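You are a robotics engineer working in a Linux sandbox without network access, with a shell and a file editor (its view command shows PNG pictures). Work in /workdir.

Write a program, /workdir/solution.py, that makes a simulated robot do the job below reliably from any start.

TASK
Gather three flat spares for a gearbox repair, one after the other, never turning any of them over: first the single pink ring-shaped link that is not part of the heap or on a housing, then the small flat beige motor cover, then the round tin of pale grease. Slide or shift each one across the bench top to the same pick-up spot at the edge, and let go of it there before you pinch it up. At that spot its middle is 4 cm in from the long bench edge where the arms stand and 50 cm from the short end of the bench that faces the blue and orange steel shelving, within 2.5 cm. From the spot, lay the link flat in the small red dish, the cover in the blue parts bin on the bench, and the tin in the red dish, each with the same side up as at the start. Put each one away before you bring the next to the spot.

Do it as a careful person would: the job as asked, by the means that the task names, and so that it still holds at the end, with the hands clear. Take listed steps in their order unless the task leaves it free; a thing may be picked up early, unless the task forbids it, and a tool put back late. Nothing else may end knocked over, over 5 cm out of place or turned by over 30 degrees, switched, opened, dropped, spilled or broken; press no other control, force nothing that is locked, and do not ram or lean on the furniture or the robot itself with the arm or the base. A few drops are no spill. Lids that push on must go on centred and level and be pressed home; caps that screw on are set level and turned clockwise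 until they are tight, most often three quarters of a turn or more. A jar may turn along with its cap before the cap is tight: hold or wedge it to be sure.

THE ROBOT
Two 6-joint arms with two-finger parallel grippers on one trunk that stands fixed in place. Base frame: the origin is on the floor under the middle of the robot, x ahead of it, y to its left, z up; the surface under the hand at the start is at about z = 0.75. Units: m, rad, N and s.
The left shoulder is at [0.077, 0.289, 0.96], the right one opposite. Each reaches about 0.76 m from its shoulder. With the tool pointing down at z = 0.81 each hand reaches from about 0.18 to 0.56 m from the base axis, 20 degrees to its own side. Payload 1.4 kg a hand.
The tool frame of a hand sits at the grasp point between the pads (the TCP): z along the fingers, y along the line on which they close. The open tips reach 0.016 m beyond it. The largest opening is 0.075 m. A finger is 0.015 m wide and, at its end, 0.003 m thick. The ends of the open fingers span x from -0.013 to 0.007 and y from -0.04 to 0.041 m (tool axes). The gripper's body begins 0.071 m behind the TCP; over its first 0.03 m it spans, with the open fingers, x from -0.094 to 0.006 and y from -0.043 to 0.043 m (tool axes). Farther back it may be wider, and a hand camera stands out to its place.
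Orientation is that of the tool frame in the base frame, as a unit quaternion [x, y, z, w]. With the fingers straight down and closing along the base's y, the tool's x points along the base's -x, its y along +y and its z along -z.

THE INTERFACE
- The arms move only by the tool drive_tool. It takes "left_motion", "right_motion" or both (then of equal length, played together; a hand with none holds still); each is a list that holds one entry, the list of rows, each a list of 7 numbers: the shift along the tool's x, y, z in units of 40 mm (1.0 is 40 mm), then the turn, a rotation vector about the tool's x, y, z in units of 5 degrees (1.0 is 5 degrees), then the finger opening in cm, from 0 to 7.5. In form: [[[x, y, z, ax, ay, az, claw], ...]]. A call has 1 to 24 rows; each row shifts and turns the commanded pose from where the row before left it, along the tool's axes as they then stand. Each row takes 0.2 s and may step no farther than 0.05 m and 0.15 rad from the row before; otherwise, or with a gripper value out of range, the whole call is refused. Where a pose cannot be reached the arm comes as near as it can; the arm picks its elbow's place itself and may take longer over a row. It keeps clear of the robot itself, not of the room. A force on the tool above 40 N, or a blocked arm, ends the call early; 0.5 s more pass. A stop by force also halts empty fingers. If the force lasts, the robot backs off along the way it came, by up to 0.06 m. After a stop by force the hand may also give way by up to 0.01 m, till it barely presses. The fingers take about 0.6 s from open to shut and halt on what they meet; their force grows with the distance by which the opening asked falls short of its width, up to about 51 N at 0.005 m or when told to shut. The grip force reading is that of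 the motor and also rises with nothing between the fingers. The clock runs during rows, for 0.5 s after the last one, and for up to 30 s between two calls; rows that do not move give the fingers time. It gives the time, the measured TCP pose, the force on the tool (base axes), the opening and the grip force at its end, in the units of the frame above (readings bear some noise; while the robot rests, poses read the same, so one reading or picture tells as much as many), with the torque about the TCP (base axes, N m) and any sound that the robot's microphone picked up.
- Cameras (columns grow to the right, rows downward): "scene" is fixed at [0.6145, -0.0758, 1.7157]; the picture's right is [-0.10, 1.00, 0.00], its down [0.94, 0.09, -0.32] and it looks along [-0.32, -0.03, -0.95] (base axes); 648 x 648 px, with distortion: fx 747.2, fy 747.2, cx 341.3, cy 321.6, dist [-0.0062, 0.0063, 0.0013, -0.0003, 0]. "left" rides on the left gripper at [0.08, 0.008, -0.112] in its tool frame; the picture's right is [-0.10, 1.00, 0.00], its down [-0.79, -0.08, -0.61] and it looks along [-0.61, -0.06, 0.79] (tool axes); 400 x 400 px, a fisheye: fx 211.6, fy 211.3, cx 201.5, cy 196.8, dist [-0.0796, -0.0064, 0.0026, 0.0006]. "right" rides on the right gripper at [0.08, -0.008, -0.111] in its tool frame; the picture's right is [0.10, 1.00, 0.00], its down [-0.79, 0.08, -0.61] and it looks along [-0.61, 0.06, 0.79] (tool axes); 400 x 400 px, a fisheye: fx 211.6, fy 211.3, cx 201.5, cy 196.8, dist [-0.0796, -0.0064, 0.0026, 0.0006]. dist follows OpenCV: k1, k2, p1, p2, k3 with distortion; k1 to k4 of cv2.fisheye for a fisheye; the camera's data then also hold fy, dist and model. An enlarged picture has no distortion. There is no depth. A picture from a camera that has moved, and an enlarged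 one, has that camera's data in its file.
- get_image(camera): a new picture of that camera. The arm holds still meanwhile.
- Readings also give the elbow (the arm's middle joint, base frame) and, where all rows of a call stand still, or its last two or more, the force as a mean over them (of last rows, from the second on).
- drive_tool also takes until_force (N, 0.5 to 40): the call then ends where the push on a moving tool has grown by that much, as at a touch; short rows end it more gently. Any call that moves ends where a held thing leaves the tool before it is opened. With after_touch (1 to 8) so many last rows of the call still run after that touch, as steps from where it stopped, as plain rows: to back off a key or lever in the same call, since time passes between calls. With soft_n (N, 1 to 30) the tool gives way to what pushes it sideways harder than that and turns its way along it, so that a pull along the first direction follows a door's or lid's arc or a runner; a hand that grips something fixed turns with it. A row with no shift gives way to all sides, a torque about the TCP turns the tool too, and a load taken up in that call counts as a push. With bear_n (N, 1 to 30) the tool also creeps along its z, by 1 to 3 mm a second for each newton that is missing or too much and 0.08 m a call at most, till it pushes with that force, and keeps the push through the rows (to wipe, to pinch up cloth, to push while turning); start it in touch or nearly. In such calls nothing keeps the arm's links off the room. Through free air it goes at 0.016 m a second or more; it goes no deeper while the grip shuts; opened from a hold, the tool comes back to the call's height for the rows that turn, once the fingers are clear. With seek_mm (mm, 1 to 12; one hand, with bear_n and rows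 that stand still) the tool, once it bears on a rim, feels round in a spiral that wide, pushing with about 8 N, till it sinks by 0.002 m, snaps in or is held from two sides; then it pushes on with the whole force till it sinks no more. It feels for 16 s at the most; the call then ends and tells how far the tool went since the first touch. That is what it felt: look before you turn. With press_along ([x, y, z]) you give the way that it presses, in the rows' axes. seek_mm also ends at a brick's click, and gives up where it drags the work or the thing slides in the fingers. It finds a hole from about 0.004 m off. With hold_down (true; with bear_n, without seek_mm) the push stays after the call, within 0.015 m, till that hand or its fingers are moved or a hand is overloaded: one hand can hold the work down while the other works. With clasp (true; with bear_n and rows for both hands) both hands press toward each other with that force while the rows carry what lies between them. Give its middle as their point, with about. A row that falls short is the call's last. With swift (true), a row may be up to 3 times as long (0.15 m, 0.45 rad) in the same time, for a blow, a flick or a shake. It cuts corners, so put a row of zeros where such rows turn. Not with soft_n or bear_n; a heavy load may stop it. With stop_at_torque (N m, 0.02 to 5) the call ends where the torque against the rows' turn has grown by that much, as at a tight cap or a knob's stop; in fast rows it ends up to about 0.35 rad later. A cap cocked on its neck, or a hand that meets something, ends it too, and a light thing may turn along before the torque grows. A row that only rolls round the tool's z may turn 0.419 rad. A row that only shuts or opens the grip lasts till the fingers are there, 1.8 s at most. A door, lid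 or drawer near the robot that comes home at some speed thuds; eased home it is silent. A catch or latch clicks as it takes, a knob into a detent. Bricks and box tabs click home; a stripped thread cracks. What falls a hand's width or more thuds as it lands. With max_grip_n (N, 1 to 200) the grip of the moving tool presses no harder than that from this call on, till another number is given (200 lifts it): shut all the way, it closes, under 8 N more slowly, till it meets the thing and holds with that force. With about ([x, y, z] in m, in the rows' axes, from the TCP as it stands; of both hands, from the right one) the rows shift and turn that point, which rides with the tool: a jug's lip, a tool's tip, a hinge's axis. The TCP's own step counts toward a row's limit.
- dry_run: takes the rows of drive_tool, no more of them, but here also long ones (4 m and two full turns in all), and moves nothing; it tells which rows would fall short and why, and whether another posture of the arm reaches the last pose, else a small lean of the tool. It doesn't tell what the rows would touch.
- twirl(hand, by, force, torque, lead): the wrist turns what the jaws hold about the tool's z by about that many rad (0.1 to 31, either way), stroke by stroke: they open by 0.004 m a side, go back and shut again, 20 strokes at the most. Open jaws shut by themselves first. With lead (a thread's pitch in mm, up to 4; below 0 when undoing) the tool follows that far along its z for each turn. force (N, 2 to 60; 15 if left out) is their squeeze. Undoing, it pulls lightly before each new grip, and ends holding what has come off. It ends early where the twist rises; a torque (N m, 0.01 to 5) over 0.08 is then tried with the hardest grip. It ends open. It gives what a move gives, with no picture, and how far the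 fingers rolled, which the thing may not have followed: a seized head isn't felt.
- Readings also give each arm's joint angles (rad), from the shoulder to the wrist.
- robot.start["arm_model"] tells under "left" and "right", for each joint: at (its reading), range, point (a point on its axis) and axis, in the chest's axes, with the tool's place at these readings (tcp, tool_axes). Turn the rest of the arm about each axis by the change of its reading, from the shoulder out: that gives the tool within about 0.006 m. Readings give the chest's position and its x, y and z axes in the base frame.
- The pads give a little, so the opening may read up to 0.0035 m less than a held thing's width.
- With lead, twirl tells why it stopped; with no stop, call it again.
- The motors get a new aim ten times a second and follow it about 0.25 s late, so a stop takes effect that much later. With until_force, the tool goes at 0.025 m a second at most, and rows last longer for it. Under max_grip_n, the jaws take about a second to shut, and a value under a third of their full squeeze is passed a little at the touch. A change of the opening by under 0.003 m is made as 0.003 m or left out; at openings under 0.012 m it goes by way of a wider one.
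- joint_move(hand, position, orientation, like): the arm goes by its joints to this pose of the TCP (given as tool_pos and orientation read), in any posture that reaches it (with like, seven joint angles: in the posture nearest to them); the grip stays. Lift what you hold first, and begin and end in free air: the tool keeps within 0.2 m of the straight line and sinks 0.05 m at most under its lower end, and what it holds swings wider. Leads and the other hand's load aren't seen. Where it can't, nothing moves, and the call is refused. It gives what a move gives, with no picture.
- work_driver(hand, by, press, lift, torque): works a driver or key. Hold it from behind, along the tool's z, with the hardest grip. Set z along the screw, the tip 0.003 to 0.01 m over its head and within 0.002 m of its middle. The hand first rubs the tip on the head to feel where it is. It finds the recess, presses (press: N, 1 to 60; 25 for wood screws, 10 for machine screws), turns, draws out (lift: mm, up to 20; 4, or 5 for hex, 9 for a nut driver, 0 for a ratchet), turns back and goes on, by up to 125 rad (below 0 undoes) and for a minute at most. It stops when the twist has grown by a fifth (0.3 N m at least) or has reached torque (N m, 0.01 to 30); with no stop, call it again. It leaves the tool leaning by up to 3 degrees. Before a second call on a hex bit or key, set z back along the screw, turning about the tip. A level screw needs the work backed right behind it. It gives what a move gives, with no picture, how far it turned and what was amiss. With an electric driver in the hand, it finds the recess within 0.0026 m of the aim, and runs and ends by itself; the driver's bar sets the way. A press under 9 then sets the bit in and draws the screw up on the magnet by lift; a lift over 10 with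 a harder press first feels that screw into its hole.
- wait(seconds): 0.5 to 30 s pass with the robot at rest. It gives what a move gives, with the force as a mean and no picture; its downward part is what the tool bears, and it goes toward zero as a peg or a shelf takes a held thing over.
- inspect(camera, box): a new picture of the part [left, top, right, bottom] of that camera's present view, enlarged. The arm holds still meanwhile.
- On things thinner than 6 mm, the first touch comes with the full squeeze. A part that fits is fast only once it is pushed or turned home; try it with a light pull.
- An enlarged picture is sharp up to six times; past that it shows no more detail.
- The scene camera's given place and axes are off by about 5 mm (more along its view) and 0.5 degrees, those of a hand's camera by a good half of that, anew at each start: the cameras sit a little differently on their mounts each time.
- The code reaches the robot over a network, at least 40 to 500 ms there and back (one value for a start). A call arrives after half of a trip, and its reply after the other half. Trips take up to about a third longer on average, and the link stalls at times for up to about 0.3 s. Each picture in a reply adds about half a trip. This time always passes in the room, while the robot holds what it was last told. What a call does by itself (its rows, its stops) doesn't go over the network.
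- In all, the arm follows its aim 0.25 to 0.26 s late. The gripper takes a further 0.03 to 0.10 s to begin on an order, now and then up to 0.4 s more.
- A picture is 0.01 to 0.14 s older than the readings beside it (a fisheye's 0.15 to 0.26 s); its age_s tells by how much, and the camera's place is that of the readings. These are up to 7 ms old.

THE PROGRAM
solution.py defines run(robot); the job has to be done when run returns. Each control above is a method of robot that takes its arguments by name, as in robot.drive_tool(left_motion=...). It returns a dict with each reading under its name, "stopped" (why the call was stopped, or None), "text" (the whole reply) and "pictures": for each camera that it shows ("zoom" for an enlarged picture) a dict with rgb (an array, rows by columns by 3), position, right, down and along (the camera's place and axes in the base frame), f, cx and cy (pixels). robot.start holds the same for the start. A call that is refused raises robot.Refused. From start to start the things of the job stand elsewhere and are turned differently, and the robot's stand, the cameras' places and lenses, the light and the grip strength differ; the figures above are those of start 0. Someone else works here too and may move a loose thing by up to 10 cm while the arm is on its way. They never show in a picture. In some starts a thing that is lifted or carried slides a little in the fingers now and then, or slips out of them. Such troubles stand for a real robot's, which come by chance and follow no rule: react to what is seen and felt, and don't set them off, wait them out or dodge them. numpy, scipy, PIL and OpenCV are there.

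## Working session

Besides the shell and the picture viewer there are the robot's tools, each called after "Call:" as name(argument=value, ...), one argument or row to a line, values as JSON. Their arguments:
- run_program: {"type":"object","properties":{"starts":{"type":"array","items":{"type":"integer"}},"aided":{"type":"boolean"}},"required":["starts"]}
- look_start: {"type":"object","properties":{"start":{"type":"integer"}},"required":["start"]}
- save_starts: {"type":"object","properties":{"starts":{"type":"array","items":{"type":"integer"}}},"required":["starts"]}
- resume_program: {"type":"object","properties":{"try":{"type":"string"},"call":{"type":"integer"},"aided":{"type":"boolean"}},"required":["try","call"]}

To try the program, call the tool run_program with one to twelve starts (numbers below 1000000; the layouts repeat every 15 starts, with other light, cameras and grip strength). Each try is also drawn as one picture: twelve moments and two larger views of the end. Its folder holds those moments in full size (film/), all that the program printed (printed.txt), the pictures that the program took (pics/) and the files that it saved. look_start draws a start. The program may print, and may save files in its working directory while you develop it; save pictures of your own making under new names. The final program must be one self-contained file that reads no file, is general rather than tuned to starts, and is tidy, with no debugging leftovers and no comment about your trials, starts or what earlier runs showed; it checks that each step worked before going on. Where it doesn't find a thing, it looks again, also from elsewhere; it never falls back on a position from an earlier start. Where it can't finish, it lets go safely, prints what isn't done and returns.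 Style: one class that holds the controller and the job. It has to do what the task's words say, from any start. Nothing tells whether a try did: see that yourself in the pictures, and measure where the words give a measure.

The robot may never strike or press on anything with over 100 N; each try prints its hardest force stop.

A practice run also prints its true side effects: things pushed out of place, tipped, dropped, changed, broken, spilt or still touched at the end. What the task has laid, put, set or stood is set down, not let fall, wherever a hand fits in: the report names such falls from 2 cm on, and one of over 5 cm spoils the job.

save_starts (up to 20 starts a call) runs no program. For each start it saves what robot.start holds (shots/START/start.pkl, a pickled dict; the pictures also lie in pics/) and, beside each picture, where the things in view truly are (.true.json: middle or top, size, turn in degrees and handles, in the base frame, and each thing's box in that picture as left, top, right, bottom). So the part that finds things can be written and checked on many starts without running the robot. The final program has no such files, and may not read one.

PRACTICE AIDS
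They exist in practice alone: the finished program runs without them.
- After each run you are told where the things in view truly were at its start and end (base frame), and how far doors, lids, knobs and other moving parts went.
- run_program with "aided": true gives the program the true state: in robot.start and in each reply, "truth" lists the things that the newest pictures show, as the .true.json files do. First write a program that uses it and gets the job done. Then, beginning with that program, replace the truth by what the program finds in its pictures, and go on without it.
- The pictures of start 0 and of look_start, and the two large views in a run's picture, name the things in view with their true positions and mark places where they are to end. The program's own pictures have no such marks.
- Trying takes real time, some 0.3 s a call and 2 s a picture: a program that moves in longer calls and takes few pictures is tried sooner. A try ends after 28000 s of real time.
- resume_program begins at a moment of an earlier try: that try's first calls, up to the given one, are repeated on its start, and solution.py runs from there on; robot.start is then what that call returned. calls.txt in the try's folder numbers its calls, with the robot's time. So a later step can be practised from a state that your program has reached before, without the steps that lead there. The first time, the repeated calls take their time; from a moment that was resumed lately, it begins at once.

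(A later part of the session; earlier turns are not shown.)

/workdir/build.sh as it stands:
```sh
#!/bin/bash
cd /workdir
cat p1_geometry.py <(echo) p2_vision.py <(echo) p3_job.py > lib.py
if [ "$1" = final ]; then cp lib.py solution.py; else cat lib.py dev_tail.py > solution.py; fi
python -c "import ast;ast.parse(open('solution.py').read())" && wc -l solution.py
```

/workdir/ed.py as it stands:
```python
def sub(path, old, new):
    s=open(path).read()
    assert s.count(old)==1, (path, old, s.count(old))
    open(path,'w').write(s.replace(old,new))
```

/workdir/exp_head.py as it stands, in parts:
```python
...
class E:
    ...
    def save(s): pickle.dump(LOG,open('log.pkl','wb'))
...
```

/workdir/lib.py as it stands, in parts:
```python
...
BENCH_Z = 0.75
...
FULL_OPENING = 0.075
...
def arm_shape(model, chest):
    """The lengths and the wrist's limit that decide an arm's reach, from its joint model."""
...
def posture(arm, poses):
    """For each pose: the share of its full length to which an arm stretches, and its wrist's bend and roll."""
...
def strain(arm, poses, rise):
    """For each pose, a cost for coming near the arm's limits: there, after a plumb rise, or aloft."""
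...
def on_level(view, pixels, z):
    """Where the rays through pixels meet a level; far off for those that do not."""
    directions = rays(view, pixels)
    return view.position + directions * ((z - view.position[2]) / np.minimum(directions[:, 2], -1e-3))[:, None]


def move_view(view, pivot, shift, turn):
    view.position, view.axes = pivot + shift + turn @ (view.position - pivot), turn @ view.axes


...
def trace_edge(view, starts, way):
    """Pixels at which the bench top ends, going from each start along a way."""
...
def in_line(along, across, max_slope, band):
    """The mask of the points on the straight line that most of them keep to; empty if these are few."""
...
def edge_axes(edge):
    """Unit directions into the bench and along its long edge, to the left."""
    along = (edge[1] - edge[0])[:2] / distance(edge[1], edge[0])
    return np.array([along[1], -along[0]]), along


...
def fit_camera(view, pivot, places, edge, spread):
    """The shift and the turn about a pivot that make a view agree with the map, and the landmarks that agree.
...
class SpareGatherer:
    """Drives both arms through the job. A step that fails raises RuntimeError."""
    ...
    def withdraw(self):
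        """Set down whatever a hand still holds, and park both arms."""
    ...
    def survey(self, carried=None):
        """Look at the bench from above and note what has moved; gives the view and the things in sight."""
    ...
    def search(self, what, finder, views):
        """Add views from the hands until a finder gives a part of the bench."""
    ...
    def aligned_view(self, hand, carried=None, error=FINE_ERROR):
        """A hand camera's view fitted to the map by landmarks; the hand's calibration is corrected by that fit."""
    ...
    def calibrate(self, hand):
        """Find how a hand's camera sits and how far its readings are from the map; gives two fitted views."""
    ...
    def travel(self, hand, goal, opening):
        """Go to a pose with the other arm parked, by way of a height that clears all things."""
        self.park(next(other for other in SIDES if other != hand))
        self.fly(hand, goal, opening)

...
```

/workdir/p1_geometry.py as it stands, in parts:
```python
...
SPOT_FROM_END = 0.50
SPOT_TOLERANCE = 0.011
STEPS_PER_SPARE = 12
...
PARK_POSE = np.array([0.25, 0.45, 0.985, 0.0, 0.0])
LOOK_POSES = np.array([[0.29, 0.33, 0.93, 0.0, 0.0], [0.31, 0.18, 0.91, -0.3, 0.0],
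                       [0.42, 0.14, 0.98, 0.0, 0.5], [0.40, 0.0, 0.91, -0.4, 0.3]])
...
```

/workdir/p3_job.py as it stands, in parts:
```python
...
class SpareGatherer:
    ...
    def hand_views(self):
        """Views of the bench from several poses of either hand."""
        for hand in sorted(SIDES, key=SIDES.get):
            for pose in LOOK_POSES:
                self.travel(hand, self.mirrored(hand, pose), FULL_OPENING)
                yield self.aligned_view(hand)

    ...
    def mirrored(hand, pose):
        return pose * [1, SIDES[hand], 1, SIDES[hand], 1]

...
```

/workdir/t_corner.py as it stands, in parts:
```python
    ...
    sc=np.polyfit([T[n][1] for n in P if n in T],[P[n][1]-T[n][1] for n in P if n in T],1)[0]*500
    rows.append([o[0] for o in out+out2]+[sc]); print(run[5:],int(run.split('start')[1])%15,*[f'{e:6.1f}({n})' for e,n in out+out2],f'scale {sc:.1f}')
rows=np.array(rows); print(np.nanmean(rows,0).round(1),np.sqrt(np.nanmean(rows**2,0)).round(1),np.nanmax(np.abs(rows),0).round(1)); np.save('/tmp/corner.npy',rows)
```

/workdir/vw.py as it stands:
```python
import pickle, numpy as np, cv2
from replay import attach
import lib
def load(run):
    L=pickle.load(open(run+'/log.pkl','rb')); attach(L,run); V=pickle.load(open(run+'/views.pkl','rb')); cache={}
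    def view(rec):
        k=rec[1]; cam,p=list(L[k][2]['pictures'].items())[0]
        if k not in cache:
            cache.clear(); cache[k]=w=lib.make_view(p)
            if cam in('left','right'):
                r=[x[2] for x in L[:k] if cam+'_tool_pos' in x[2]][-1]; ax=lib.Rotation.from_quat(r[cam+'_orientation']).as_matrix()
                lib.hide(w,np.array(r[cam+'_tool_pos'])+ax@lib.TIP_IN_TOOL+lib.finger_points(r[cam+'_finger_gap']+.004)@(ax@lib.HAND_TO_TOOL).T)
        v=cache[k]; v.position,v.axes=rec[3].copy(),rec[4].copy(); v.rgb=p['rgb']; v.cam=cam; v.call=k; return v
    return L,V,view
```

```bash
cd /workdir && python t_corner.py runs/019_start* runs/020_start* 2>&1 | tail -30
```

```text
019_start20 5    nan(0)   -6.5(27)   -3.6(8)   -5.7(28)    nan(0) scale -2.4
019_start27 12  109.8(13)   -1.2(29)    nan(0)   -1.6(29)    nan(0) scale -0.6
019_start34 4    nan(0)   -1.6(29)    nan(0)   -2.0(29)    nan(0) scale -5.3
019_start35 5   -3.3(20)   -4.5(27)    nan(0)   -4.0(27)    nan(0) scale 0.4
019_start38 8    nan(0)  -12.7(29)    nan(0)   -3.6(29)    nan(0) scale 1.0
019_start40 10    nan(0)    6.2(29)    nan(0)    4.8(29)    nan(0) scale -6.8
019_start42 12    nan(0)   -6.0(29)    nan(0)   -6.9(29)    nan(0) scale 2.9
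019_start48 3  167.6(17)   -0.1(29)    nan(0)   -1.6(29)    nan(0) scale 1.0
019_start53 8    nan(0)  -11.4(29)    nan(0)   -6.1(29)    nan(0) scale -1.6
019_start55 10    nan(0)    2.0(29)    nan(0)    1.5(29)    nan(0) scale -0.8
019_start57 12    0.9(14)    1.4(29)    nan(0)    1.4(29)    nan(0) scale -3.6
019_start59 14    1.1(13)   -0.7(29)    nan(0)   -0.1(29)    nan(0) scale -1.4
020_start60 0    nan(0)   -1.1(29)    nan(0)   -1.3(29)    nan(0) scale -0.3
020_start61 1    nan(0)   -1.9(28)   -1.5(9)   -2.9(29)    nan(0) scale -1.2
020_start62 2    nan(0)    4.7(21)   -2.5(11)    3.9(21)   -2.4(12) scale 0.2
020_start66 6   -5.7(25)   -6.4(19)  -24.5(24)   -6.6(19)  -20.5(24) scale 7.7
020_start67 7    1.3(9)    5.1(28)    nan(0)    5.5(28)    nan(0) scale -2.9
020_start69 9   -1.1(29)  -18.9(21)   -2.5(8)   -1.7(22)    nan(0) scale 1.1
020_start71 11    nan(0)   -7.2(29)  -16.1(10)   -5.3(29)  -10.2(11) scale 2.2
020_start73 13    nan(0)    5.5(26)    0.4(10)    5.0(26)   -1.7(9) scale -0.2
020_start75 0   -2.1(29)   -3.8(29)    nan(0)   -3.3(29)    nan(0) scale 0.1
020_start76 1   -5.0(13)   -8.2(29)  -13.1(10)   -8.3(29)  -12.7(10) scale 3.1
020_start77 2    nan(0)    8.3(21)    8.9(12)    7.7(21)    8.9(12) scale -0.7
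020_start81 6    5.9(29)    6.3(18)    0.5(14)    7.7(18)    8.4(13) scale -6.0
[24.5 -2.2 -5.4 -1.  -4.3 -0.6] [60.5  7.  10.7  4.7 11.   3.1] [167.6  18.9  24.5   8.3  20.5   7.7]
```

```bash
cd /workdir && python - <<'E'
import pickle
from lib import *
S=pickle.load(open('shots/3/start.pkl','rb'))
arm=SimpleNamespace(shape=arm_shape(S['arm_model']['right'],S['chest position']),turn=np.eye(3),shift=np.zeros(3))
PP=[(.29,-.33,.93,0,0),(.29,-.25,.93,0,0),(.30,-.25,.99,0,.1),(.30,-.32,.99,0,.1),(.32,-.25,1.04,0,.27),(.32,-.18,1.04,0,.27),(.36,-.25,.97,0,.1),(.33,-.25,1.09,0,.45)]
for p in PP:
    P=np.array([p]); print(p,np.round(np.ravel(posture(arm,P)),2),round(arm.shape.max_bend,2),strain(arm,P,0).round(1))
open('solution.py','w').write(open('lib.py').read()+open('dev_tail.py').read()+f'''
def exp(j):
    j.withdraw()
    first_views = [j.survey()[0], *j.calibrate("right")]
    j.edge = j.search("the long edge", find_long_edge, first_views)
    arm=j.arms['right']; s,t=arm.shift,arm.turn
    for p in {PP!r}:
        j.travel('right',np.array(p,float),FULL_OPENING)
        arm.shift,arm.turn=s,t
        j.aligned_view('right')
        arm.shift,arm.turn=s,t
SpareGatherer.run=exp
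''')
E
```

```text
(0.29, -0.33, 0.93, 0, 0) [0.66 1.42 0.11] 1.78 [0.]
(0.29, -0.25, 0.93, 0, 0) [ 0.67  1.42 -0.18] 1.78 [0.]
(0.3, -0.25, 0.99, 0, 0.1) [ 0.73  1.57 -0.19] 1.78 [0.]
(0.3, -0.32, 0.99, 0, 0.1) [0.73 1.57 0.07] 1.78 [0.]
(0.32, -0.25, 1.04, 0, 0.27) [ 0.78  1.61 -0.19] 1.78 [0.]
(0.32, -0.18, 1.04, 0, 0.27) [ 0.81  1.63 -0.44] 1.78 [0.]
(0.36, -0.25, 0.97, 0, 0.1) [ 0.79  1.51 -0.15] 1.78 [0.]
(0.33, -0.25, 1.09, 0, 0.45) [ 0.82  1.62 -0.21] 1.78 [0.]
```

Call:
run_program(
  starts=[66,81,76,71,77,38,53,69,40,42,73,20],
  aided=true,
)

```text
start 66: the program ran to its end; ended at 37 s after 30 calls; force stops 0; side effects: none; picture: runs/021_start66/film.png
truly, at the start (base frame, m): crank link middle [0.477, 0.056, 0.752], turned -47.0 degrees; bare bench strip top [0.445, 0.35, 0.75], turned 90.0 degrees; reject dish top [0.555, 0.071, 0.754], turned -179.0 degrees; motor cover middle [0.391, 0.071, 0.756], turned 20.0 degrees; pin bin top [0.637, -0.109, 0.754], turned 100.0 degrees; grease tin middle [0.419, 0.226, 0.76], turned -131.0 degrees; reject dish middle [0.555, 0.071, 0.762], turned -179.0 degrees; pin bin middle [0.637, -0.109, 0.787], turned 100.0 degrees
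truly, at the end (base frame, m): crank link middle [0.477, 0.056, 0.752], turned -47.0 degrees; bare bench strip top [0.445, 0.35, 0.75], turned 90.0 degrees; reject dish top [0.555, 0.071, 0.754], turned -179.0 degrees; motor cover middle [0.391, 0.071, 0.756], turned 20.0 degrees; pin bin top [0.637, -0.109, 0.754], turned 100.0 degrees; grease tin middle [0.419, 0.226, 0.76], turned -131.0 degrees

start 81: the program ran to its end; ended at 29 s after 30 calls; force stops 0; side effects: none; picture: runs/021_start81/film.png
truly, at the start (base frame, m): crank link middle [0.477, 0.056, 0.752], turned -47.0 degrees; bare bench strip top [0.445, 0.35, 0.75], turned 90.0 degrees; reject dish top [0.555, 0.071, 0.754], turned -179.0 degrees; motor cover middle [0.391, 0.071, 0.756], turned 20.0 degrees; pin bin top [0.637, -0.109, 0.754], turned 100.0 degrees; grease tin middle [0.419, 0.226, 0.76], turned -131.0 degrees; reject dish middle [0.555, 0.071, 0.762], turned -179.0 degrees; pin bin middle [0.637, -0.109, 0.787], turned 100.0 degrees
truly, at the end (base frame, m): crank link middle [0.477, 0.056, 0.752], turned -47.0 degrees; bare bench strip top [0.445, 0.35, 0.75], turned 90.0 degrees; reject dish top [0.555, 0.071, 0.754], turned -179.0 degrees; motor cover middle [0.391, 0.071, 0.756], turned 20.0 degrees; pin bin top [0.637, -0.109, 0.754], turned 100.0 degrees; grease tin middle [0.419, 0.226, 0.76], turned -131.0 degrees

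start 76: the program ran to its end; ended at 37 s after 30 calls; force stops 0; side effects: none; picture: runs/021_start76/film.png
truly, at the start (base frame, m): crank link middle [0.449, -0.081, 0.752], turned 90.0 degrees; bare bench strip top [0.395, 0.3, 0.75], turned 90.0 degrees; reject dish top [0.488, -0.008, 0.754], turned -75.0 degrees; motor cover middle [0.39, -0.049, 0.756], turned -35.0 degrees; pin bin top [0.535, -0.21, 0.754], turned 101.0 degrees; grease tin middle [0.322, 0.156, 0.76], turned 158.0 degrees; pin bin middle [0.535, -0.21, 0.787], turned 101.0 degrees; reject dish middle [0.488, -0.008, 0.762], turned -75.0 degrees
truly, at the end (base frame, m): crank link middle [0.449, -0.081, 0.752], turned 90.0 degrees; bare bench strip top [0.395, 0.3, 0.75], turned 90.0 degrees; reject dish top [0.488, -0.008, 0.754], turned -75.0 degrees; motor cover middle [0.39, -0.049, 0.756], turned -35.0 degrees; pin bin top [0.535, -0.21, 0.754], turned 101.0 degrees; grease tin middle [0.322, 0.156, 0.76], turned 158.0 degrees; pin bin middle [0.535, -0.21, 0.787], turned 101.0 degrees; bare housing middle [0.611, 0.446, 0.761], turned 81.0 degrees

start 71: the program ran to its end; ended at 36 s after 30 calls; force stops 0; side effects: none; picture: runs/021_start71/film.png
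truly, at the start (base frame, m): crank link middle [0.442, -0.117, 0.752], turned -162.0 degrees; bare bench strip top [0.395, 0.25, 0.75], turned 90.0 degrees; reject dish top [0.505, 0.048, 0.754], turned -85.0 degrees; motor cover middle [0.412, -0.05, 0.756], turned 125.0 degrees; pin bin top [0.594, -0.228, 0.754], turned 75.0 degrees; grease tin middle [0.39, 0.17, 0.76], turned 144.0 degrees; reject dish middle [0.505, 0.048, 0.762], turned -85.0 degrees; pin bin middle [0.594, -0.228, 0.787], turned 75.0 degrees
truly, at the end (base frame, m): crank link middle [0.442, -0.117, 0.752], turned -162.0 degrees; bare bench strip top [0.395, 0.25, 0.75], turned 90.0 degrees; reject dish top [0.505, 0.048, 0.754], turned -85.0 degrees; motor cover middle [0.412, -0.05, 0.756], turned 125.0 degrees; pin bin top [0.594, -0.228, 0.754], turned 75.0 degrees; grease tin middle [0.39, 0.17, 0.76], turned 144.0 degrees; pin bin middle [0.594, -0.228, 0.787], turned 75.0 degrees; bare housing middle [0.611, 0.396, 0.761], turned 81.0 degrees

start 77: the program ran to its end; ended at 32 s after 30 calls; force stops 0; side effects: none; picture: runs/021_start77/film.png
truly, at the start (base frame, m): crank link middle [0.466, -0.073, 0.752], turned -53.0 degrees; bare bench strip top [0.445, 0.3, 0.75], turned 90.0 degrees; reject dish top [0.535, 0.091, 0.754], turned 3.0 degrees; motor cover middle [0.383, 0.011, 0.756], turned -143.0 degrees; pin bin top [0.606, -0.209, 0.754], turned 1.0 degrees; grease tin middle [0.385, 0.112, 0.76], turned -42.0 degrees; pin bin middle [0.606, -0.209, 0.787], turned 1.0 degrees; reject dish middle [0.535, 0.091, 0.762], turned 3.0 degrees
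truly, at the end (base frame, m): crank link middle [0.466, -0.073, 0.752], turned -53.0 degrees; bare bench strip top [0.445, 0.3, 0.75], turned 90.0 degrees; reject dish top [0.535, 0.091, 0.754], turned 3.0 degrees; motor cover middle [0.383, 0.011, 0.756], turned -143.0 degrees; pin bin top [0.606, -0.209, 0.754], turned 1.0 degrees; grease tin middle [0.385, 0.112, 0.76], turned -42.0 degrees; pin bin middle [0.606, -0.209, 0.787], turned 1.0 degrees

start 38: the program ran to its end; ended at 29 s after 30 calls; force stops 0; side effects: none; picture: runs/021_start38/film.png
truly, at the start (base frame, m): crank link middle [0.37, -0.091, 0.752], turned -95.0 degrees; bare bench strip top [0.345, 0.3, 0.75], turned 90.0 degrees; reject dish top [0.455, 0.132, 0.754], turned 29.0 degrees; motor cover middle [0.265, 0.083, 0.756], turned 77.0 degrees; pin bin top [0.511, -0.14, 0.754], turned -84.0 degrees; grease tin middle [0.312, 0.195, 0.76], turned 73.0 degrees; reject dish middle [0.455, 0.132, 0.762], turned 29.0 degrees; pin bin middle [0.511, -0.14, 0.787], turned -84.0 degrees; marker pen middle [0.61, 0.03, 0.759], turned 102.0 degrees; rubber stamp middle [0.65, -0.32, 0.789], turned -180.0 degrees
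truly, at the end (base frame, m): crank link middle [0.37, -0.091, 0.752], turned -95.0 degrees; bare bench strip top [0.345, 0.3, 0.75], turned 90.0 degrees; reject dish top [0.455, 0.132, 0.754], turned 29.0 degrees; motor cover middle [0.265, 0.083, 0.756], turned 77.0 degrees; pin bin top [0.511, -0.14, 0.754], turned -84.0 degrees; grease tin middle [0.312, 0.195, 0.76], turned 73.0 degrees; pin bin middle [0.511, -0.14, 0.787], turned -84.0 degrees; bare housing middle [0.561, 0.446, 0.761], turned 81.0 degrees

start 53: the program ran to its end; ended at 29 s after 30 calls; force stops 0; side effects: none; picture: runs/021_start53/film.png
truly, at the start (base frame, m): crank link middle [0.37, -0.091, 0.752], turned -95.0 degrees; bare bench strip top [0.345, 0.3, 0.75], turned 90.0 degrees; reject dish top [0.455, 0.132, 0.754], turned 29.0 degrees; motor cover middle [0.265, 0.083, 0.756], turned 77.0 degrees; pin bin top [0.511, -0.14, 0.754], turned -84.0 degrees; grease tin middle [0.312, 0.195, 0.76], turned 73.0 degrees; reject dish middle [0.455, 0.132, 0.762], turned 29.0 degrees; pin bin middle [0.511, -0.14, 0.787], turned -84.0 degrees; marker pen middle [0.61, 0.03, 0.759], turned 102.0 degrees
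truly, at the end (base frame, m): crank link middle [0.37, -0.091, 0.752], turned -95.0 degrees; bare bench strip top [0.345, 0.3, 0.75], turned 90.0 degrees; reject dish top [0.455, 0.132, 0.754], turned 29.0 degrees; motor cover middle [0.265, 0.083, 0.756], turned 77.0 degrees; pin bin top [0.511, -0.14, 0.754], turned -84.0 degrees; grease tin middle [0.312, 0.195, 0.76], turned 73.0 degrees; pin bin middle [0.511, -0.14, 0.787], turned -84.0 degrees; bare housing middle [0.561, 0.446, 0.761], turned 81.0 degrees

start 69: the program ran to its end; ended at 37 s after 30 calls; force stops 0; side effects: none; picture: runs/021_start69/film.png
truly, at the start (base frame, m): crank link middle [0.45, 0.001, 0.752], turned 6.0 degrees; bare bench strip top [0.395, 0.35, 0.75], turned 90.0 degrees; reject dish top [0.493, 0.095, 0.754], turned 114.0 degrees; motor cover middle [0.403, 0.184, 0.756], turned 95.0 degrees; pin bin top [0.603, -0.123, 0.754], turned -106.0 degrees; grease tin middle [0.396, 0.282, 0.76], turned 78.0 degrees; reject dish middle [0.493, 0.095, 0.762], turned 114.0 degrees; pin bin middle [0.603, -0.123, 0.787], turned -106.0 degrees; marker pen middle [0.66, 0.08, 0.759], turned 102.0 degrees
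truly, at the end (base frame, m): crank link middle [0.45, 0.001, 0.752], turned 6.0 degrees; bare bench strip top [0.395, 0.35, 0.75], turned 90.0 degrees; reject dish top [0.493, 0.095, 0.754], turned 114.0 degrees; motor cover middle [0.403, 0.184, 0.756], turned 95.0 degrees; pin bin top [0.603, -0.123, 0.754], turned -106.0 degrees; grease tin middle [0.396, 0.282, 0.76], turned 78.0 degrees; pin bin middle [0.603, -0.123, 0.787], turned -106.0 degrees; bare housing middle [0.611, 0.496, 0.761], turned 81.0 degrees

start 40: the program ran to its end; ended at 40 s after 29 calls; force stops 0; side effects: none; picture: runs/021_start40/film.png
truly, at the start (base frame, m): crank link middle [0.344, -0.167, 0.752], turned -48.0 degrees; bare bench strip top [0.345, 0.25, 0.75], turned 90.0 degrees; reject dish top [0.471, -0.06, 0.754], turned -33.0 degrees; motor cover middle [0.262, 0.037, 0.756], turned 87.0 degrees; pin bin top [0.509, -0.246, 0.754], turned -80.0 degrees; grease tin middle [0.325, 0.059, 0.76], turned 105.0 degrees; pin bin middle [0.509, -0.246, 0.787], turned -80.0 degrees; reject dish middle [0.471, -0.06, 0.762], turned -33.0 degrees; rubber stamp middle [0.65, -0.37, 0.789], turned -180.0 degrees; ink pad middle [0.575, -0.475, 0.758], turned 90.0 degrees; marker pen middle [0.61, -0.02, 0.759], turned 102.0 degrees
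truly, at the end (base frame, m): crank link middle [0.344, -0.167, 0.752], turned -48.0 degrees; bare bench strip top [0.345, 0.25, 0.75], turned 90.0 degrees; reject dish top [0.471, -0.06, 0.754], turned -33.0 degrees; motor cover middle [0.262, 0.037, 0.756], turned 87.0 degrees; pin bin top [0.509, -0.246, 0.754], turned -80.0 degrees; grease tin middle [0.325, 0.059, 0.76], turned 105.0 degrees; pin bin middle [0.509, -0.246, 0.787], turned -80.0 degrees; bare housing middle [0.561, 0.396, 0.761], turned 81.0 degrees; reject dish middle [0.471, -0.06, 0.762], turned -33.0 degrees; bare housing middle [0.559, 0.647, 0.761], turned 94.0 degrees; screw tray middle [0.615, 0.525, 0.758], turned 93.0 degrees

start 42: the program ran to its end; ended at 30 s after 30 calls; force stops 0; side effects: none; picture: runs/021_start42/film.png
truly, at the start (base frame, m): crank link middle [0.371, -0.095, 0.752], turned 133.0 degrees; bare bench strip top [0.345, 0.3, 0.75], turned 90.0 degrees; reject dish top [0.437, 0.015, 0.754], turned -114.0 degrees; motor cover middle [0.256, 0.061, 0.756], turned 7.0 degrees; pin bin top [0.508, -0.232, 0.754], turned 170.0 degrees; grease tin middle [0.248, 0.144, 0.76], turned 68.0 degrees; reject dish middle [0.437, 0.015, 0.762], turned -114.0 degrees; pin bin middle [0.508, -0.232, 0.787], turned 170.0 degrees; marker pen middle [0.61, 0.03, 0.759], turned 102.0 degrees; rubber stamp middle [0.65, -0.32, 0.789], turned -180.0 degrees
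truly, at the end (base frame, m): crank link middle [0.371, -0.095, 0.752], turned 133.0 degrees; bare bench strip top [0.345, 0.3, 0.75], turned 90.0 degrees; reject dish top [0.437, 0.015, 0.754], turned -114.0 degrees; motor cover middle [0.256, 0.061, 0.756], turned 7.0 degrees; pin bin top [0.508, -0.232, 0.754], turned 170.0 degrees; grease tin middle [0.248, 0.144, 0.76], turned 68.0 degrees; pin bin middle [0.508, -0.232, 0.787], turned 170.0 degrees; bare housing middle [0.561, 0.446, 0.761], turned 81.0 degrees; reject dish middle [0.437, 0.015, 0.762], turned -114.0 degrees

start 73: the program ran to its end; ended at 28 s after 30 calls; force stops 0; side effects: none; picture: runs/021_start73/film.png
truly, at the start (base frame, m): crank link middle [0.448, -0.118, 0.752], turned -78.0 degrees; bare bench strip top [0.395, 0.3, 0.75], turned 90.0 degrees; reject dish top [0.487, 0.082, 0.754], turned 94.0 degrees; motor cover middle [0.344, 0.058, 0.756], turned -20.0 degrees; pin bin top [0.555, -0.238, 0.754], turned 178.0 degrees; grease tin middle [0.329, 0.127, 0.76], turned -96.0 degrees; reject dish middle [0.487, 0.082, 0.762], turned 94.0 degrees; pin bin middle [0.555, -0.238, 0.787], turned 178.0 degrees
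truly, at the end (base frame, m): crank link middle [0.448, -0.118, 0.752], turned -78.0 degrees; bare bench strip top [0.395, 0.3, 0.75], turned 90.0 degrees; reject dish top [0.487, 0.082, 0.754], turned 94.0 degrees; motor cover middle [0.344, 0.058, 0.756], turned -20.0 degrees; pin bin top [0.555, -0.238, 0.754], turned 178.0 degrees; grease tin middle [0.329, 0.127, 0.76], turned -96.0 degrees; pin bin middle [0.555, -0.238, 0.787], turned 178.0 degrees; bare housing middle [0.611, 0.446, 0.761], turned 81.0 degrees

start 20: the program ran to its end; ended at 28 s after 30 calls; force stops 0; side effects: none; picture: runs/021_start20/film.png
truly, at the start (base frame, m): crank link middle [0.371, -0.053, 0.752], turned -104.0 degrees; bare bench strip top [0.345, 0.35, 0.75], turned 90.0 degrees; reject dish top [0.45, 0.075, 0.754], turned 62.0 degrees; motor cover middle [0.232, 0.078, 0.756], turned -60.0 degrees; pin bin top [0.564, -0.122, 0.754], turned 112.0 degrees; grease tin middle [0.314, 0.101, 0.76], turned -28.0 degrees; reject dish middle [0.45, 0.075, 0.762], turned 62.0 degrees; pin bin middle [0.564, -0.122, 0.787], turned 112.0 degrees; marker pen middle [0.61, 0.08, 0.759], turned 102.0 degrees; rubber stamp middle [0.65, -0.27, 0.789], turned -180.0 degrees; ink pad middle [0.575, -0.375, 0.758], turned 90.0 degrees
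truly, at the end (base frame, m): crank link middle [0.371, -0.053, 0.752], turned -104.0 degrees; bare bench strip top [0.345, 0.35, 0.75], turned 90.0 degrees; reject dish top [0.45, 0.075, 0.754], turned 62.0 degrees; motor cover middle [0.232, 0.078, 0.756], turned -60.0 degrees; pin bin top [0.564, -0.122, 0.754], turned 112.0 degrees; grease tin middle [0.314, 0.101, 0.76], turned -28.0 degrees; bare housing middle [0.561, 0.496, 0.761], turned 81.0 degrees; pin bin middle [0.564, -0.122, 0.787], turned 112.0 degrees
```

```bash
cd /workdir && ./build.sh dev && cat > t_corner2.py <<'E'
import sys,re
from lib import *
from vw import load
import lib
rows=[]
for run in sys.argv[1:]:
    L,V,view=load(run); fits=[r for r in V if r[0]=='fit']; R=[r for r in fits if r[2][1] is not None][-8:]; edge=R[0][2][1]
    P,T=R[0][5],R[0][6]
    names=[n for n in('link','cover','tin','dish','bin') if n in T and n in P]
    # map error at the spot by a similarity fit
    A=np.array([T[n][0]+1j*T[n][1] for n in names]); B=np.array([P[n][0]+1j*P[n][1] for n in names]); c=np.polyfit(A,B,1); sp=np.polyval(c,T['spot'][0]+1j*T['spot'][1])
    true=sp.imag-.5
    inward,along=edge_axes(edge); starts=[edge[0,:2]+i*inward for i in np.arange(.02,.25,.008)]
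    def est(v):
        o=on_level(v,trace_edge(v,starts,-.45*along),BENCH_Z)[:,:2]-edge[0,:2]; o=o[in_line(o@inward,o@along,.05,.006)]
        if len(o)<8: return np.nan,0
        return ((edge[0,:2]+.04*inward+along*np.mean(o@along))[1]-true)*1000,len(o)
    out=[]
    for r in R:
        v=view(r); sh,tu,lm=fit_camera(v,r[2][0],r[5],edge,r[2][2]); move_view(v,r[2][0],sh,tu); out.append((*est(v),''.join(x[0] for x in lm)))
    sc=(abs(c[0])-1)*500
    rows.append([o[0] for o in out]+[sc]); print(run[9:],*[f'{e:6.1f}({n:2d},{l:6s})' for e,n,l in out],f'scale {sc:.1f}')
rows=np.array(rows); print(np.nanmean(rows,0).round(1),np.sqrt(np.nanmean(rows**2,0)).round(1),np.nanmax(np.abs(rows),0).round(1),sep='\n'); np.save('/tmp/corner.npy',rows)
d=rows[:,:-1]+rows[:,-1:]; print('less scale',np.nanmean(d,0).round(1),np.sqrt(np.nanmean(d**2,0)).round(1))
E
python t_corner2.py runs/021_start*
```

```text
1357 solution.py
start20   -5.4(27,dlcte )   -3.3(29,dblcte)   -3.4(29,dblcte)   -4.6(29,dblcte)   -3.5(29,dblcte)   -4.2(29,dblcte)   -4.9(29,dblcte)   -2.2(27,dblcte) scale 1.8
start38   -7.3(29,dblce )   -1.0(29,dblcte)   -4.2(29,dblcte)   -4.1(29,dblcte)   -4.9(29,dblcte)   -7.3(26,dblcte)   -6.6(28,dblcte)   -4.5(22,dblcte) scale 0.6
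start40    5.6(29,dblce )    nan( 0,dblce )    3.3(29,dblce )    5.9(29,dblce )    2.9(29,dblce )    nan( 0,dblce )    2.0(29,dblce )    3.1(25,dblce ) scale -5.9
start42   -5.6(29,dblcte)   -4.2(29,dblcte)   -6.0(29,dblcte)   -5.2(29,dblcte)   -6.1(29,dblcte)   -7.7(28,dblcte)   -6.4(29,dblcte)   -6.6(24,dblcte) scale 5.2
start53   -7.1(29,dblce )   -2.4(29,dblcte)   -2.8(29,dblcte)   -3.7(29,dblcte)   -4.4(29,dblcte)   -6.1(27,dblcte)   -4.8(29,dblcte)   -4.6(23,dblcte) scale 0.3
start66  -12.7(16,dlce  )   -7.5(24,dblce )   -7.5(29,dblcte)   -8.8(24,dbce  )   -8.6(29,dblcte)   -9.6(29,dblce )   -9.8(29,dblcte)   -8.8(29,dblce ) scale 7.5
start69    1.9(24,dblcte)    2.1(29,dblcte)    1.3(29,dblcte)    0.0(29,dblcte)    1.2(29,dblcte)    1.7(29,dblcte)   -1.4(29,dblcte)    0.3(29,dblcte) scale 0.7
start71   -5.1(29,dblcte)   -4.1( 8,dbcte )   -1.9(29,dblcte)   -3.5(29,dblcte)   -2.7(29,dblcte)    nan( 0,dblcte)   -6.2(29,dblcte)   -1.5(29,dblcte) scale 2.5
start73    6.1(24,dblce )    4.8(29,dbce  )    4.2(29,dblce )    3.4(29,dblcte)    3.7(29,dblcte)    2.3(29,dblcte)    1.4(29,dblce )    3.4(29,dblcte) scale -0.6
start76   -4.6(25,dblce )   -4.6(29,dbce  )   -3.8(29,dblcte)   -4.8(29,dblcte)   -4.4(29,dblcte)   -4.0(29,dblcte)   -5.7(29,dblcte)   -3.9(29,dblcte) scale 4.4
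start77    4.7(20,dblcte)    6.8(28,dbcte )    3.0(29,dblcte)    3.6(29,dblcte)    2.9(29,dblcte)    2.4(29,dblcte)    2.5(29,dblcte)    0.7(29,dblcte) scale -2.1
start81   11.0(15,dlcte )    8.0(25,dblce )    6.8(29,dblce )    8.3(24,dblce )    8.0(29,dblcte)    8.9(29,dblcte)    8.2(29,dblcte)    7.6(29,dblcte) scale -5.9
[-1.6 -0.5 -0.9 -1.1 -1.3 -2.4 -2.7 -1.4  0.7]
[7.  4.9 4.4 5.2 4.9 6.1 5.6 4.7 4. ]
[12.7  8.   7.5  8.8  8.6  9.6  9.8  8.8  7.5]
less scale [-0.8  0.8 -0.2 -0.4 -0.6 -1.2 -2.  -0.7] [4.2 2.4 2.  2.1 2.4 3.4 3.  2.2]
```

```bash
cd /workdir && cat > t_slideerr.py <<'E'
import sys,re,numpy as np
E=[]
for run in sys.argv[1:]:
    dev=open(run+'/dev.txt').read().split('\n'); spot=None; name=None
    for l in dev:
        m=re.search(r'prepare spot \[([-\d.]+) ([-\d.]+)',l)
        if m: spot=np.array(m.groups(),float)
        if l.startswith('== slide_to_spot'): name=l.split()[2]; state=0
        if l.startswith('  !!'): name=None
        if name and l.startswith('== locate'): state=1
        if name and state==1 and l.startswith('   survey'):
            m=re.search(name+r'\??\[([-\d.]+) ([-\d.]+)',l); e=np.array(m.groups(),float)-spot; E.append((np.hypot(*e),run[5:],name,e.round(1))); name=None
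E.sort(key=lambda x:-x[0])
for e in E[:25]: print(round(e[0],1),*e[1:])
d=np.array([e[0] for e in E]); print(len(d),np.percentile(d,[50,75,90,95]).round(1),[(t,(d>t).mean().round(2)) for t in (6,7,8,9,11)])
E
python t_slideerr.py runs/01[789]_start* runs/020_start*
```

```text
21.6 017_start23 tin [20.3  7.3]
17.3 017_start23 link [12.  12.4]
13.9 017_start23 link [ 8.  11.4]
13.9 017_start17 link [ 7.9 11.4]
13.0 018_start19 link [ 3.8 12.4]
11.1 017_start25 link [-6.5 -9. ]
10.6 017_start25 cover [10.3 -2.6]
10.4 020_start66 cover [ -0.5 -10.4]
10.0 017_start10 tin [8.9 4.5]
9.7 017_start28 link [4.9 8.4]
9.5 017_start25 tin [9.4 1.6]
9.4 017_start28 cover [7.8 5.3]
9.3 020_start61 tin [4.3 8.2]
7.7 018_start27 link [-1.8  7.5]
7.2 017_start17 link [ 1.8 -7. ]
7.1 017_start17 cover [ 4.5 -5.5]
6.7 017_start28 cover [6.5 1.7]
6.3 019_start53 link [-0.4  6.3]
6.3 017_start10 link [ 5.9 -2.2]
6.2 020_start77 tin [0.  6.2]
6.2 020_start76 tin [-1.   6.1]
6.2 017_start28 tin [0.9 6.1]
6.1 019_start42 cover [-0.8  6. ]
6.0 018_start44 link [1.9 5.7]
5.9 017_start21 link [ 4.3 -4. ]
149 [ 3.   5.1  7.1 10.2] [(6, np.float64(0.16)), (7, np.float64(0.11)), (8, np.float64(0.09)), (9, np.float64(0.09)), (11, np.float64(0.04))]
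```

```bash
cd /workdir && python - <<'E'
from ed import sub
sub('p1_geometry.py','SPOT_TOLERANCE = 0.011','SPOT_TOLERANCE = 0.008')
sub('p1_geometry.py','''LOOK_POSES = np.array(''','''OVERVIEW_POSE = np.array([0.30, 0.25, 0.99, 0.0, 0.1])
LOOK_POSES = np.array(''')
sub('p3_job.py','''            for pose in LOOK_POSES:
                self.travel(hand, self.mirrored(hand, pose), FULL_OPENING)
                yield''','''            for pose in (OVERVIEW_POSE, *LOOK_POSES):
                self.travel(hand, self.mirrored(hand, pose), FULL_OPENING)
                yield''')
E
./build.sh dev; grep -n "held up" -B32 -A3 runs/020_start61/dev.txt | cut -c1-200 | head -60; grep -n "do not hold" -B42 runs/020_start73/dev.txt | cut -c1-200 | head -60
```

```text
1358 solution.py
29-    17 get_image right 
30-    18 inspect right [130, 95, 274, 239] 
31-    19 get_image right 
32-   align right dish,bin,link,cover,tin d [8.7 -8.0 1.0] shift [8.7 -8.0 1.0] turn [-2.2  0.1  2.7]
33-    20 t30 r n8 [308.5 -181.2 910.7 17 -0] lag [-1.5 -1.2 0.7] g75.0/0 F [-3 -2 -1]  
34-    21 get_image right 
35-   align right dish,bin,link,cover,tin d [4.2 -1.2 -1.1] shift [13.0 -9.2 -0.1] turn [-2.7 -1.1  3. ]
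36-    22 t34 r n8 [291.0 -329.5 928.2 -0 -0] lag [1.0 0.5 -1.8] g75.0/0 F [2 1 0]  
37-    23 get_image right 
38-   align right dish,bin,link,cover,tin,edge d [-4.2 1.5 0.6] shift [8.8 -7.7 0.5] turn [-2.3 -0.2  3.2]
39-   prepare spot [310.4 -58.0 750.0] edge [270.7 269.9] mounts [-2.5 0.1 2.8] [4.9 -1.4 -3.6] spot err [-2.7 -2.9] (3.2s)
40-== withdraw
41-    24 t37 r n7 [249.1 -448.9 984.0 -0 -0] lag [-0.9 1.1 -1.0] g75.0/0 F [-2  2 -3]  
42-== locate
43-    25 get_image scene 
44-   survey dish[499.4 -13.8 750.0 105 1] d[11.4 -5.8] bin[546.6 -215.5 750.0 12 1] d[11.6 -5.5] link[463.2 -85.5 750.0 107 1] d[14.2 -4.5] cover[402.1 -54.7 750.0 145 1] d[12.1 -5.7] tin[333.4 149.9
45-== slide_to_spot link dish
46-   plan_slide right [462.7 -82.4 750.0 132 0] cost 10.1 path [365.3 -186.7 750.0 117 0] [310.7 -54.9 750.0 117 0] (3.6s)
47-    26 t47 r n24 [418.1 -158.8 882.7 105 0] lag [-44.5 -76.4 97.7] g28.1/0 F [-5 -3 -1]  
48-    27 t50 r n10 [464.6 -81.5 790.9 132 -0] lag [1.9 1.0 5.9] g28.1/0 F [ 0 -1  2]  
49-    28 get_image scene 
50-   survey dish?[499.4 -13.8 750.0 105 1] d[11.4 -5.8] bin[546.6 -215.5 750.0 12 1] d[11.6 -5.5] link?[463.2 -85.5 750.0 107 1] d[14.2 -4.5] cover[402.1 -54.7 750.0 145 1] d[12.1 -5.7] tin[333.4 149
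51-    29 get_image right 
52-   align right dish,bin,link,cover,edge d [3.9 1.9 1.1] shift [12.7 -5.8 1.6] turn [-2.5 -1.4  2.3]
53-   note dish (0.004,) True [499.4 -13.8 750.0 105 1] d[11.4 -5.8] cands 0.98/0.97/0.98 (0.1s)
54-   note link (0.004,) True [463.2 -85.5 750.0 107 1] d[14.2 -4.5] cands 0.87/1.10/0.87 (0.2s)
55-   note link () True [462.5 -85.2 750.0 105 1] d[13.5 -4.2] cands 0.87/1.10/0.87 (0.2s)
56-   hover_over right [462.1 -82.1 750.0 132 0] cost 10.1 (4.7s)
57-== pinch link
58-    30 t54 r n4 [465.2 -81.3 780.7 132 -0] lag [2.4 0.7 6.6] g28.1/0 F [-1 -1  1]  
59-    31 t55 r n3 [464.2 -81.2 775.0 132 -0] lag [3.3 1.3 11.1] g28.1/0 F [2 2 4]   |dish [488.0 -8.0 763.0] y-75 t0
60-    32 t57 r n3 [465.6 -84.6 773.5 132 -1] lag [5.9 -1.6 17.9] g27.9/0 F [2 1 6]   |dish [489.0 -10.0 770.0] y-75 t10
61:  !! pinch the right hand is held up
62:  !! slide_to_spot the right hand is held up
63-== withdraw
64-    33 t59 r n6 [458.6 -86.9 847.2 132 -0] lag [-1.1 -3.9 -7.8] g28.1/0 F [ 4  3 -2]   |dish [487.0 -10.0 762.0] y-73 t0
65-    34 t64 r n24 [292.7 -375.8 956.4 27 -0] lag [42.7 74.2 -28.6] g74.6/0 F [ 2  1 -2]  
29-    17 get_image right 
30-    18 inspect right [130, 95, 274, 239] 
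31-    19 get_image right 
32-   align right dish,bin,link,cover d [12.1 -0.7 -4.5] shift [12.1 -0.7 -4.5] turn [-0.8 -2.3 -1.2]
33-    20 t20 r n8 [308.6 -182.0 912.4 17 0] lag [-1.4 -2.0 2.4] g75.1/0 F [-3 -2 -2]  
34-    21 get_image right 
35-   align right bin,link,cover,tin d [-0.4 3.6 1.9] shift [11.7 2.8 -2.5] turn [-1.  -3.2 -1.7]
36-    22 t22 r n8 [291.9 -329.5 928.3 -0 -0] lag [1.9 0.5 -1.7] g75.1/0 F [1 0 0]  
37-    23 get_image right 
38-   align right dish,bin,link,cover,tin,edge d [0.4 -1.7 -2.9] shift [12.0 1.2 -5.5] turn [-1.  -2.5 -1.2]
39-   prepare spot [315.0 -45.2 750.0] edge [274.2 276.2] mounts [0.1 -0.1 -0.8] [3.2 1.1 -0.0] spot err [-0.5 5.8] (2.4s)
40-== withdraw
41-    24 t24 r n7 [250.6 -448.4 986.1 -0 0] lag [0.6 1.6 1.1] g75.1/0 F [-2  2 -3]  
42-== locate
43-    25 get_image scene 
44-   survey dish[503.4 81.2 750.0 94 1] d[16.4 -0.8] bin[571.2 -238.1 750.0 87 1] d[16.2 -0.1] link[462.5 -119.5 750.0 -61 1] d[14.5 -1.5] cover[360.5 57.5 750.0 159 1] d[16.5 -0.5] tin[345.7 126.2 7
45-== slide_to_spot link dish
46-   plan_slide right [464.9 -123.8 750.0 122 0] cost 4.3 path [390.6 -86.9 750.0 114 0] [316.3 -50.0 750.0 107 0] (2.2s)
47-    26 t32 r n24 [432.6 -172.8 874.6 104 -0] lag [-32.3 -49.0 89.6] g28.1/0 F [-8 -4 -2]  
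48-    27 t35 r n8 [467.7 -122.8 791.8 121 -0] lag [2.8 1.0 6.8] g28.1/0 F [ 0 -1  1]  
49-    28 get_image scene 
50-   survey dish[503.4 81.2 750.0 94 1] d[16.4 -0.8] bin[571.2 -238.1 750.0 87 1] d[16.2 -0.1] link?[462.5 -119.5 750.0 -61 1] d[14.5 -1.5] cover[360.5 57.5 750.0 159 1] d[16.5 -0.5] tin[345.7 126.2 
51-    29 get_image right 
52-   align right dish,bin,link,edge d [3.5 -1.3 8.2] shift [15.6 -0.1 2.7] turn [-1.1 -1.4 -1.3]
53-   note link (0.004,) True [462.5 -119.5 750.0 -61 1] d[14.5 -1.5] cands 0.89/1.10/0.89 (0.3s)
54-   note link () True [462.1 -118.9 750.0 -62 1] d[14.1 -0.9] cands 0.89/1.10/0.89 (0.3s)
55-   hover_over right [464.5 -123.3 750.0 122 0] cost 4.3 (3.3s)
56-== pinch link
57-    30 t37 r n4 [468.5 -123.7 787.3 122 0] lag [4.1 0.8 6.1] g28.1/0 F [ 1 -1  3]  
58-    31 t39 r n4 [466.0 -123.2 775.1 122 0] lag [4.0 1.1 5.9] g28.1/0 F [ 0 -1  2]  
59-    32 t40 r n3 [464.9 -123.2 767.9 122 -0] lag [3.7 1.2 7.0] g28.1/0 F [0 0 2]  
60-    33 t41 r n2 [463.9 -123.7 760.7 122 0] lag [3.0 0.7 5.8] g28.1/0 F [-1 -1  1]  
61-    34 t42 r n1 [464.0 -123.8 756.8 122 0] lag [2.7 0.4 5.5] g28.1/0 F [1 0 1]  
62-    35 t42 r n1 [463.8 -123.8 753.2 122 0] lag [2.2 0.0 4.9] g28.1/0 F [-1 -1  1]  
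63-    36 t43 r n1 [463.6 -123.3 751.6 122 0] lag [1.5 0.2 6.3] g28.1/0 F [-5 -2  3]  
64-    37 t44 r n1 [463.8 -123.5 751.5 122 -0] lag [1.2 -0.0 9.2] g28.1/0 F [-3 -3  4]  
65-    38 t45 r n1 [463.9 -123.8 751.3 122 -0] lag [0.8 -0.4 12.0] g28.1/0 F [-4 -2  4]  
66-    39 t46 r n1 [463.8 -124.0 752.0 122 -0] lag [0.7 -0.6 3.7] g28.1/0 F [-3 -2  0]  
67-   touch right dz 2.0
68-    40 get_image right 
69-   note link () True [462.3 -119.5 750.0 -62 1] d[14.3 -1.5] cands 0.87/1.00/0.87 (0.1s)
70-    41 t48 r n2 [465.7 -122.1 752.2 121 -0] lag [3.3 0.2 5.9] g0.0/33 F [2 2 2]   |link [452.0 -118.0 752.0] y-83 t0
71:  !! pinch the fingers do not hold it
72:  !! slide_to_spot the fingers do not hold it
```

```bash
cd /workdir && grep -n "not between" -B28 -A8 runs/020_start61/dev.txt | cut -c1-220 | head -60
```

```text
364-    239 t382 l n2 [314.3 -53.0 788.3 -125 -2] lag [-2.3 2.2 -5.8] g67.2/0 F [ 0 -1 -1]  
365-== withdraw
366-    240 t384 l n5 [315.5 -53.6 847.0 -125 -1] lag [-1.1 1.6 -8.0] g67.2/0 F [ 2 -4 -1]  
367-    241 t389 l n20 [247.2 448.7 986.6 0 0] lag [-2.8 -1.3 1.6] g75.0/0 F [-2 -1 -2]  
368-== locate
369-    242 get_image scene 
370-    243 inspect scene [311, 279, 403, 371] 
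371-   note tin () True [314.7 -49.8 750.0 8 1] d[11.7 -5.8] cands 0.97/1.01/0.97 (0.0s)
372-   survey dish[498.5 -15.7 750.0 107 1] d[10.5 -7.7] bin[546.6 -215.5 750.0 12 1] d[11.6 -5.5] link[505.4 -37.0 754.0 18 1] d[13.4 -8.0] cover[493.4 -227.0 754.0 10 1] d[12.4 -5.0] tin[314.7 -49.8 750.0 8 1] d[11.7 -
373-== put_away tin dish
374-    244 t396 r n18 [317.5 -47.7 798.1 67 22] lag [2.8 2.2 3.1] g55.8/0 F [-1 -3  2]  
375-    245 get_image scene 
376-   survey dish[498.5 -15.7 750.0 107 1] d[10.5 -7.7] bin[546.6 -215.5 750.0 12 1] d[11.6 -5.5] link[505.4 -37.0 754.0 18 1] d[13.4 -8.0] cover[493.4 -227.0 754.0 10 1] d[12.4 -5.0] tin?[314.7 -49.8 750.0 8 1] d[11.7 
377-    246 get_image right 
378-   align right dish,bin,tin,edge d [1.6 -4.0 -0.2] shift [15.4 -9.6 -1.0] turn [-4.  -2.1  2.3]
379-   note tin (0.004,) True [314.7 -49.8 750.0 8 1] d[11.7 -5.8] cands 0.97/1.05/0.97 (0.1s)
380-   note tin () True [314.5 -49.7 750.0 126 1] d[11.5 -5.7] cands 0.97/1.05/0.97 (0.0s)
381-   hover_over right [314.5 -49.7 760.1 68 22] cost 2.6 (1.7s)
382-== pinch tin
383-    247 t400 r n4 [316.0 -49.3 786.0 68 22] lag [2.5 3.3 3.1] g55.8/0 F [-1  0  2]  
384-    248 t401 r n3 [315.6 -49.7 777.8 68 23] lag [3.0 3.2 3.5] g55.8/0 F [0 1 1]  
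385-    249 t402 r n2 [314.9 -49.7 771.8 68 22] lag [2.9 3.2 3.4] g55.8/0 F [0 0 2]  
386-    250 t404 r n1 [314.5 -49.7 767.8 68 22] lag [2.8 3.2 3.4] g55.8/0 F [2 1 2]  
387-    251 t405 r n1 [314.7 -49.7 765.2 68 22] lag [3.0 3.2 3.8] g55.8/0 F [0 0 2]  
388-    252 t406 r n1 [314.3 -49.7 762.1 68 22] lag [2.7 3.2 3.6] g55.8/0 F [1 0 2]  
389-    253 t407 r n1 [314.9 -49.9 759.3 68 23] lag [3.2 3.0 3.9] g55.8/0 F [1 0 2]  
390-    254 get_image right 
391-   note tin () False  cands 0.97/0.72/0.97 (0.0s)
392:  !! pinch it is not between the fingers
393:  !! put_away it is not between the fingers
394-== withdraw
395-    255 t410 r n6 [311.5 -54.4 848.7 67 21] lag [-0.2 -1.5 -6.3] g55.8/0 F [ 1  0 -3]  
396-    256 t414 r n17 [249.9 -446.3 984.1 -0 0] lag [-0.1 3.7 -0.9] g74.6/0 F [-2  3 -3]  
397-== locate
398-    257 get_image scene 
399-   survey dish[498.5 -15.7 750.0 107 1] d[10.5 -7.7] bin[546.6 -215.5 750.0 12 1] d[11.6 -5.5] link[505.4 -37.0 754.0 18 1] d[13.4 -8.0] cover[493.4 -227.0 754.0 10 1] d[12.4 -5.0] tin[314.5 -49.7 750.0 126 1] d[11.5
400-== slide_to_spot tin dish
401-   plan_slide left [314.5 -49.7 758.0 -54 0] cost 2.6 path [312.4 -53.9 758.0 -54 0] [310.4 -58.0 758.0 -54 0] (2.0s)
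```

```bash
cd /workdir && cat t_share.py | head -30; for r in runs/01[789]_start* runs/020_start*; do awk -v r=$r '/== pinch/{p=1} p&&/note /{print r, $0; p=0}' $r/dev.txt; done | sed 's/\[[^]]*\] d/ d/' | awk '{for(i=1;i<=NF;i++) if($i=="cands"){split($(i+1),a,"/"); print a[2], a[1], $1,$3,$5}}' | sort -n | head -20
```

```text
import pickle, json, glob, numpy as np, cv2, lib as S
NAME={'crank link':'link','motor cover':'cover','grease tin':'tin','reject dish':'dish','pin bin':'bin'}
for k in range(60):
    st=pickle.load(open(f'shots/{k}/start.pkl','rb')); v=S.make_view(st['pictures']['scene'])
    T=[t for f in sorted(glob.glob(f'shots/{k%15}/pics/*.true.json')+glob.glob(f'shots/{k%15+15}/pics/*.true.json')) for t in (lambda j: j if isinstance(j,list) else j.get('things',[]))(json.load(open(f)))]
    out={}
    for t in T:
        if t['name'] in NAME and 'centre' in t:
            n=NAME[t['name']]; pl=np.array([*t['centre'][:2],.75,np.radians(t['yaw']+(90 if n=='bin' else 0)),1])
            px=S.project(v,S.hull_of(S.put(S.THINGS[n].body,pl),v.position))
            out[n]=S.silhouette(v,S.THINGS[n].body,pl).sum()/cv2.contourArea(np.float32(px))
    low={n:round(float(x),2) for n,x in out.items() if x<0.97}
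    if low or len(out)<5: print(k,len(out),low,v.position.round(2))
0.72 0.97 runs/020_start61 tin False
0.73 0.98 runs/018_start29 tin True
0.79 0.91 runs/020_start67 link True
0.81 0.90 runs/018_start26 link True
0.81 0.92 runs/017_start23 link True
0.81 0.92 runs/017_start25 link True
0.81 0.92 runs/019_start59 link True
0.81 0.95 runs/020_start71 link True
0.82 0.85 runs/018_start29 link True
0.82 0.88 runs/018_start22 link True
0.82 0.90 runs/018_start22 link True
0.82 0.96 runs/018_start16 tin True
0.82 0.97 runs/017_start23 tin True
0.83 0.92 runs/019_start57 link True
0.84 0.86 runs/018_start19 link True
0.84 0.89 runs/018_start33 link True
0.84 0.90 runs/018_start19 link True
0.84 0.96 runs/018_start19 tin True
0.84 0.97 runs/017_start24 tin True
0.84 0.99 runs/019_start59 tin True
```

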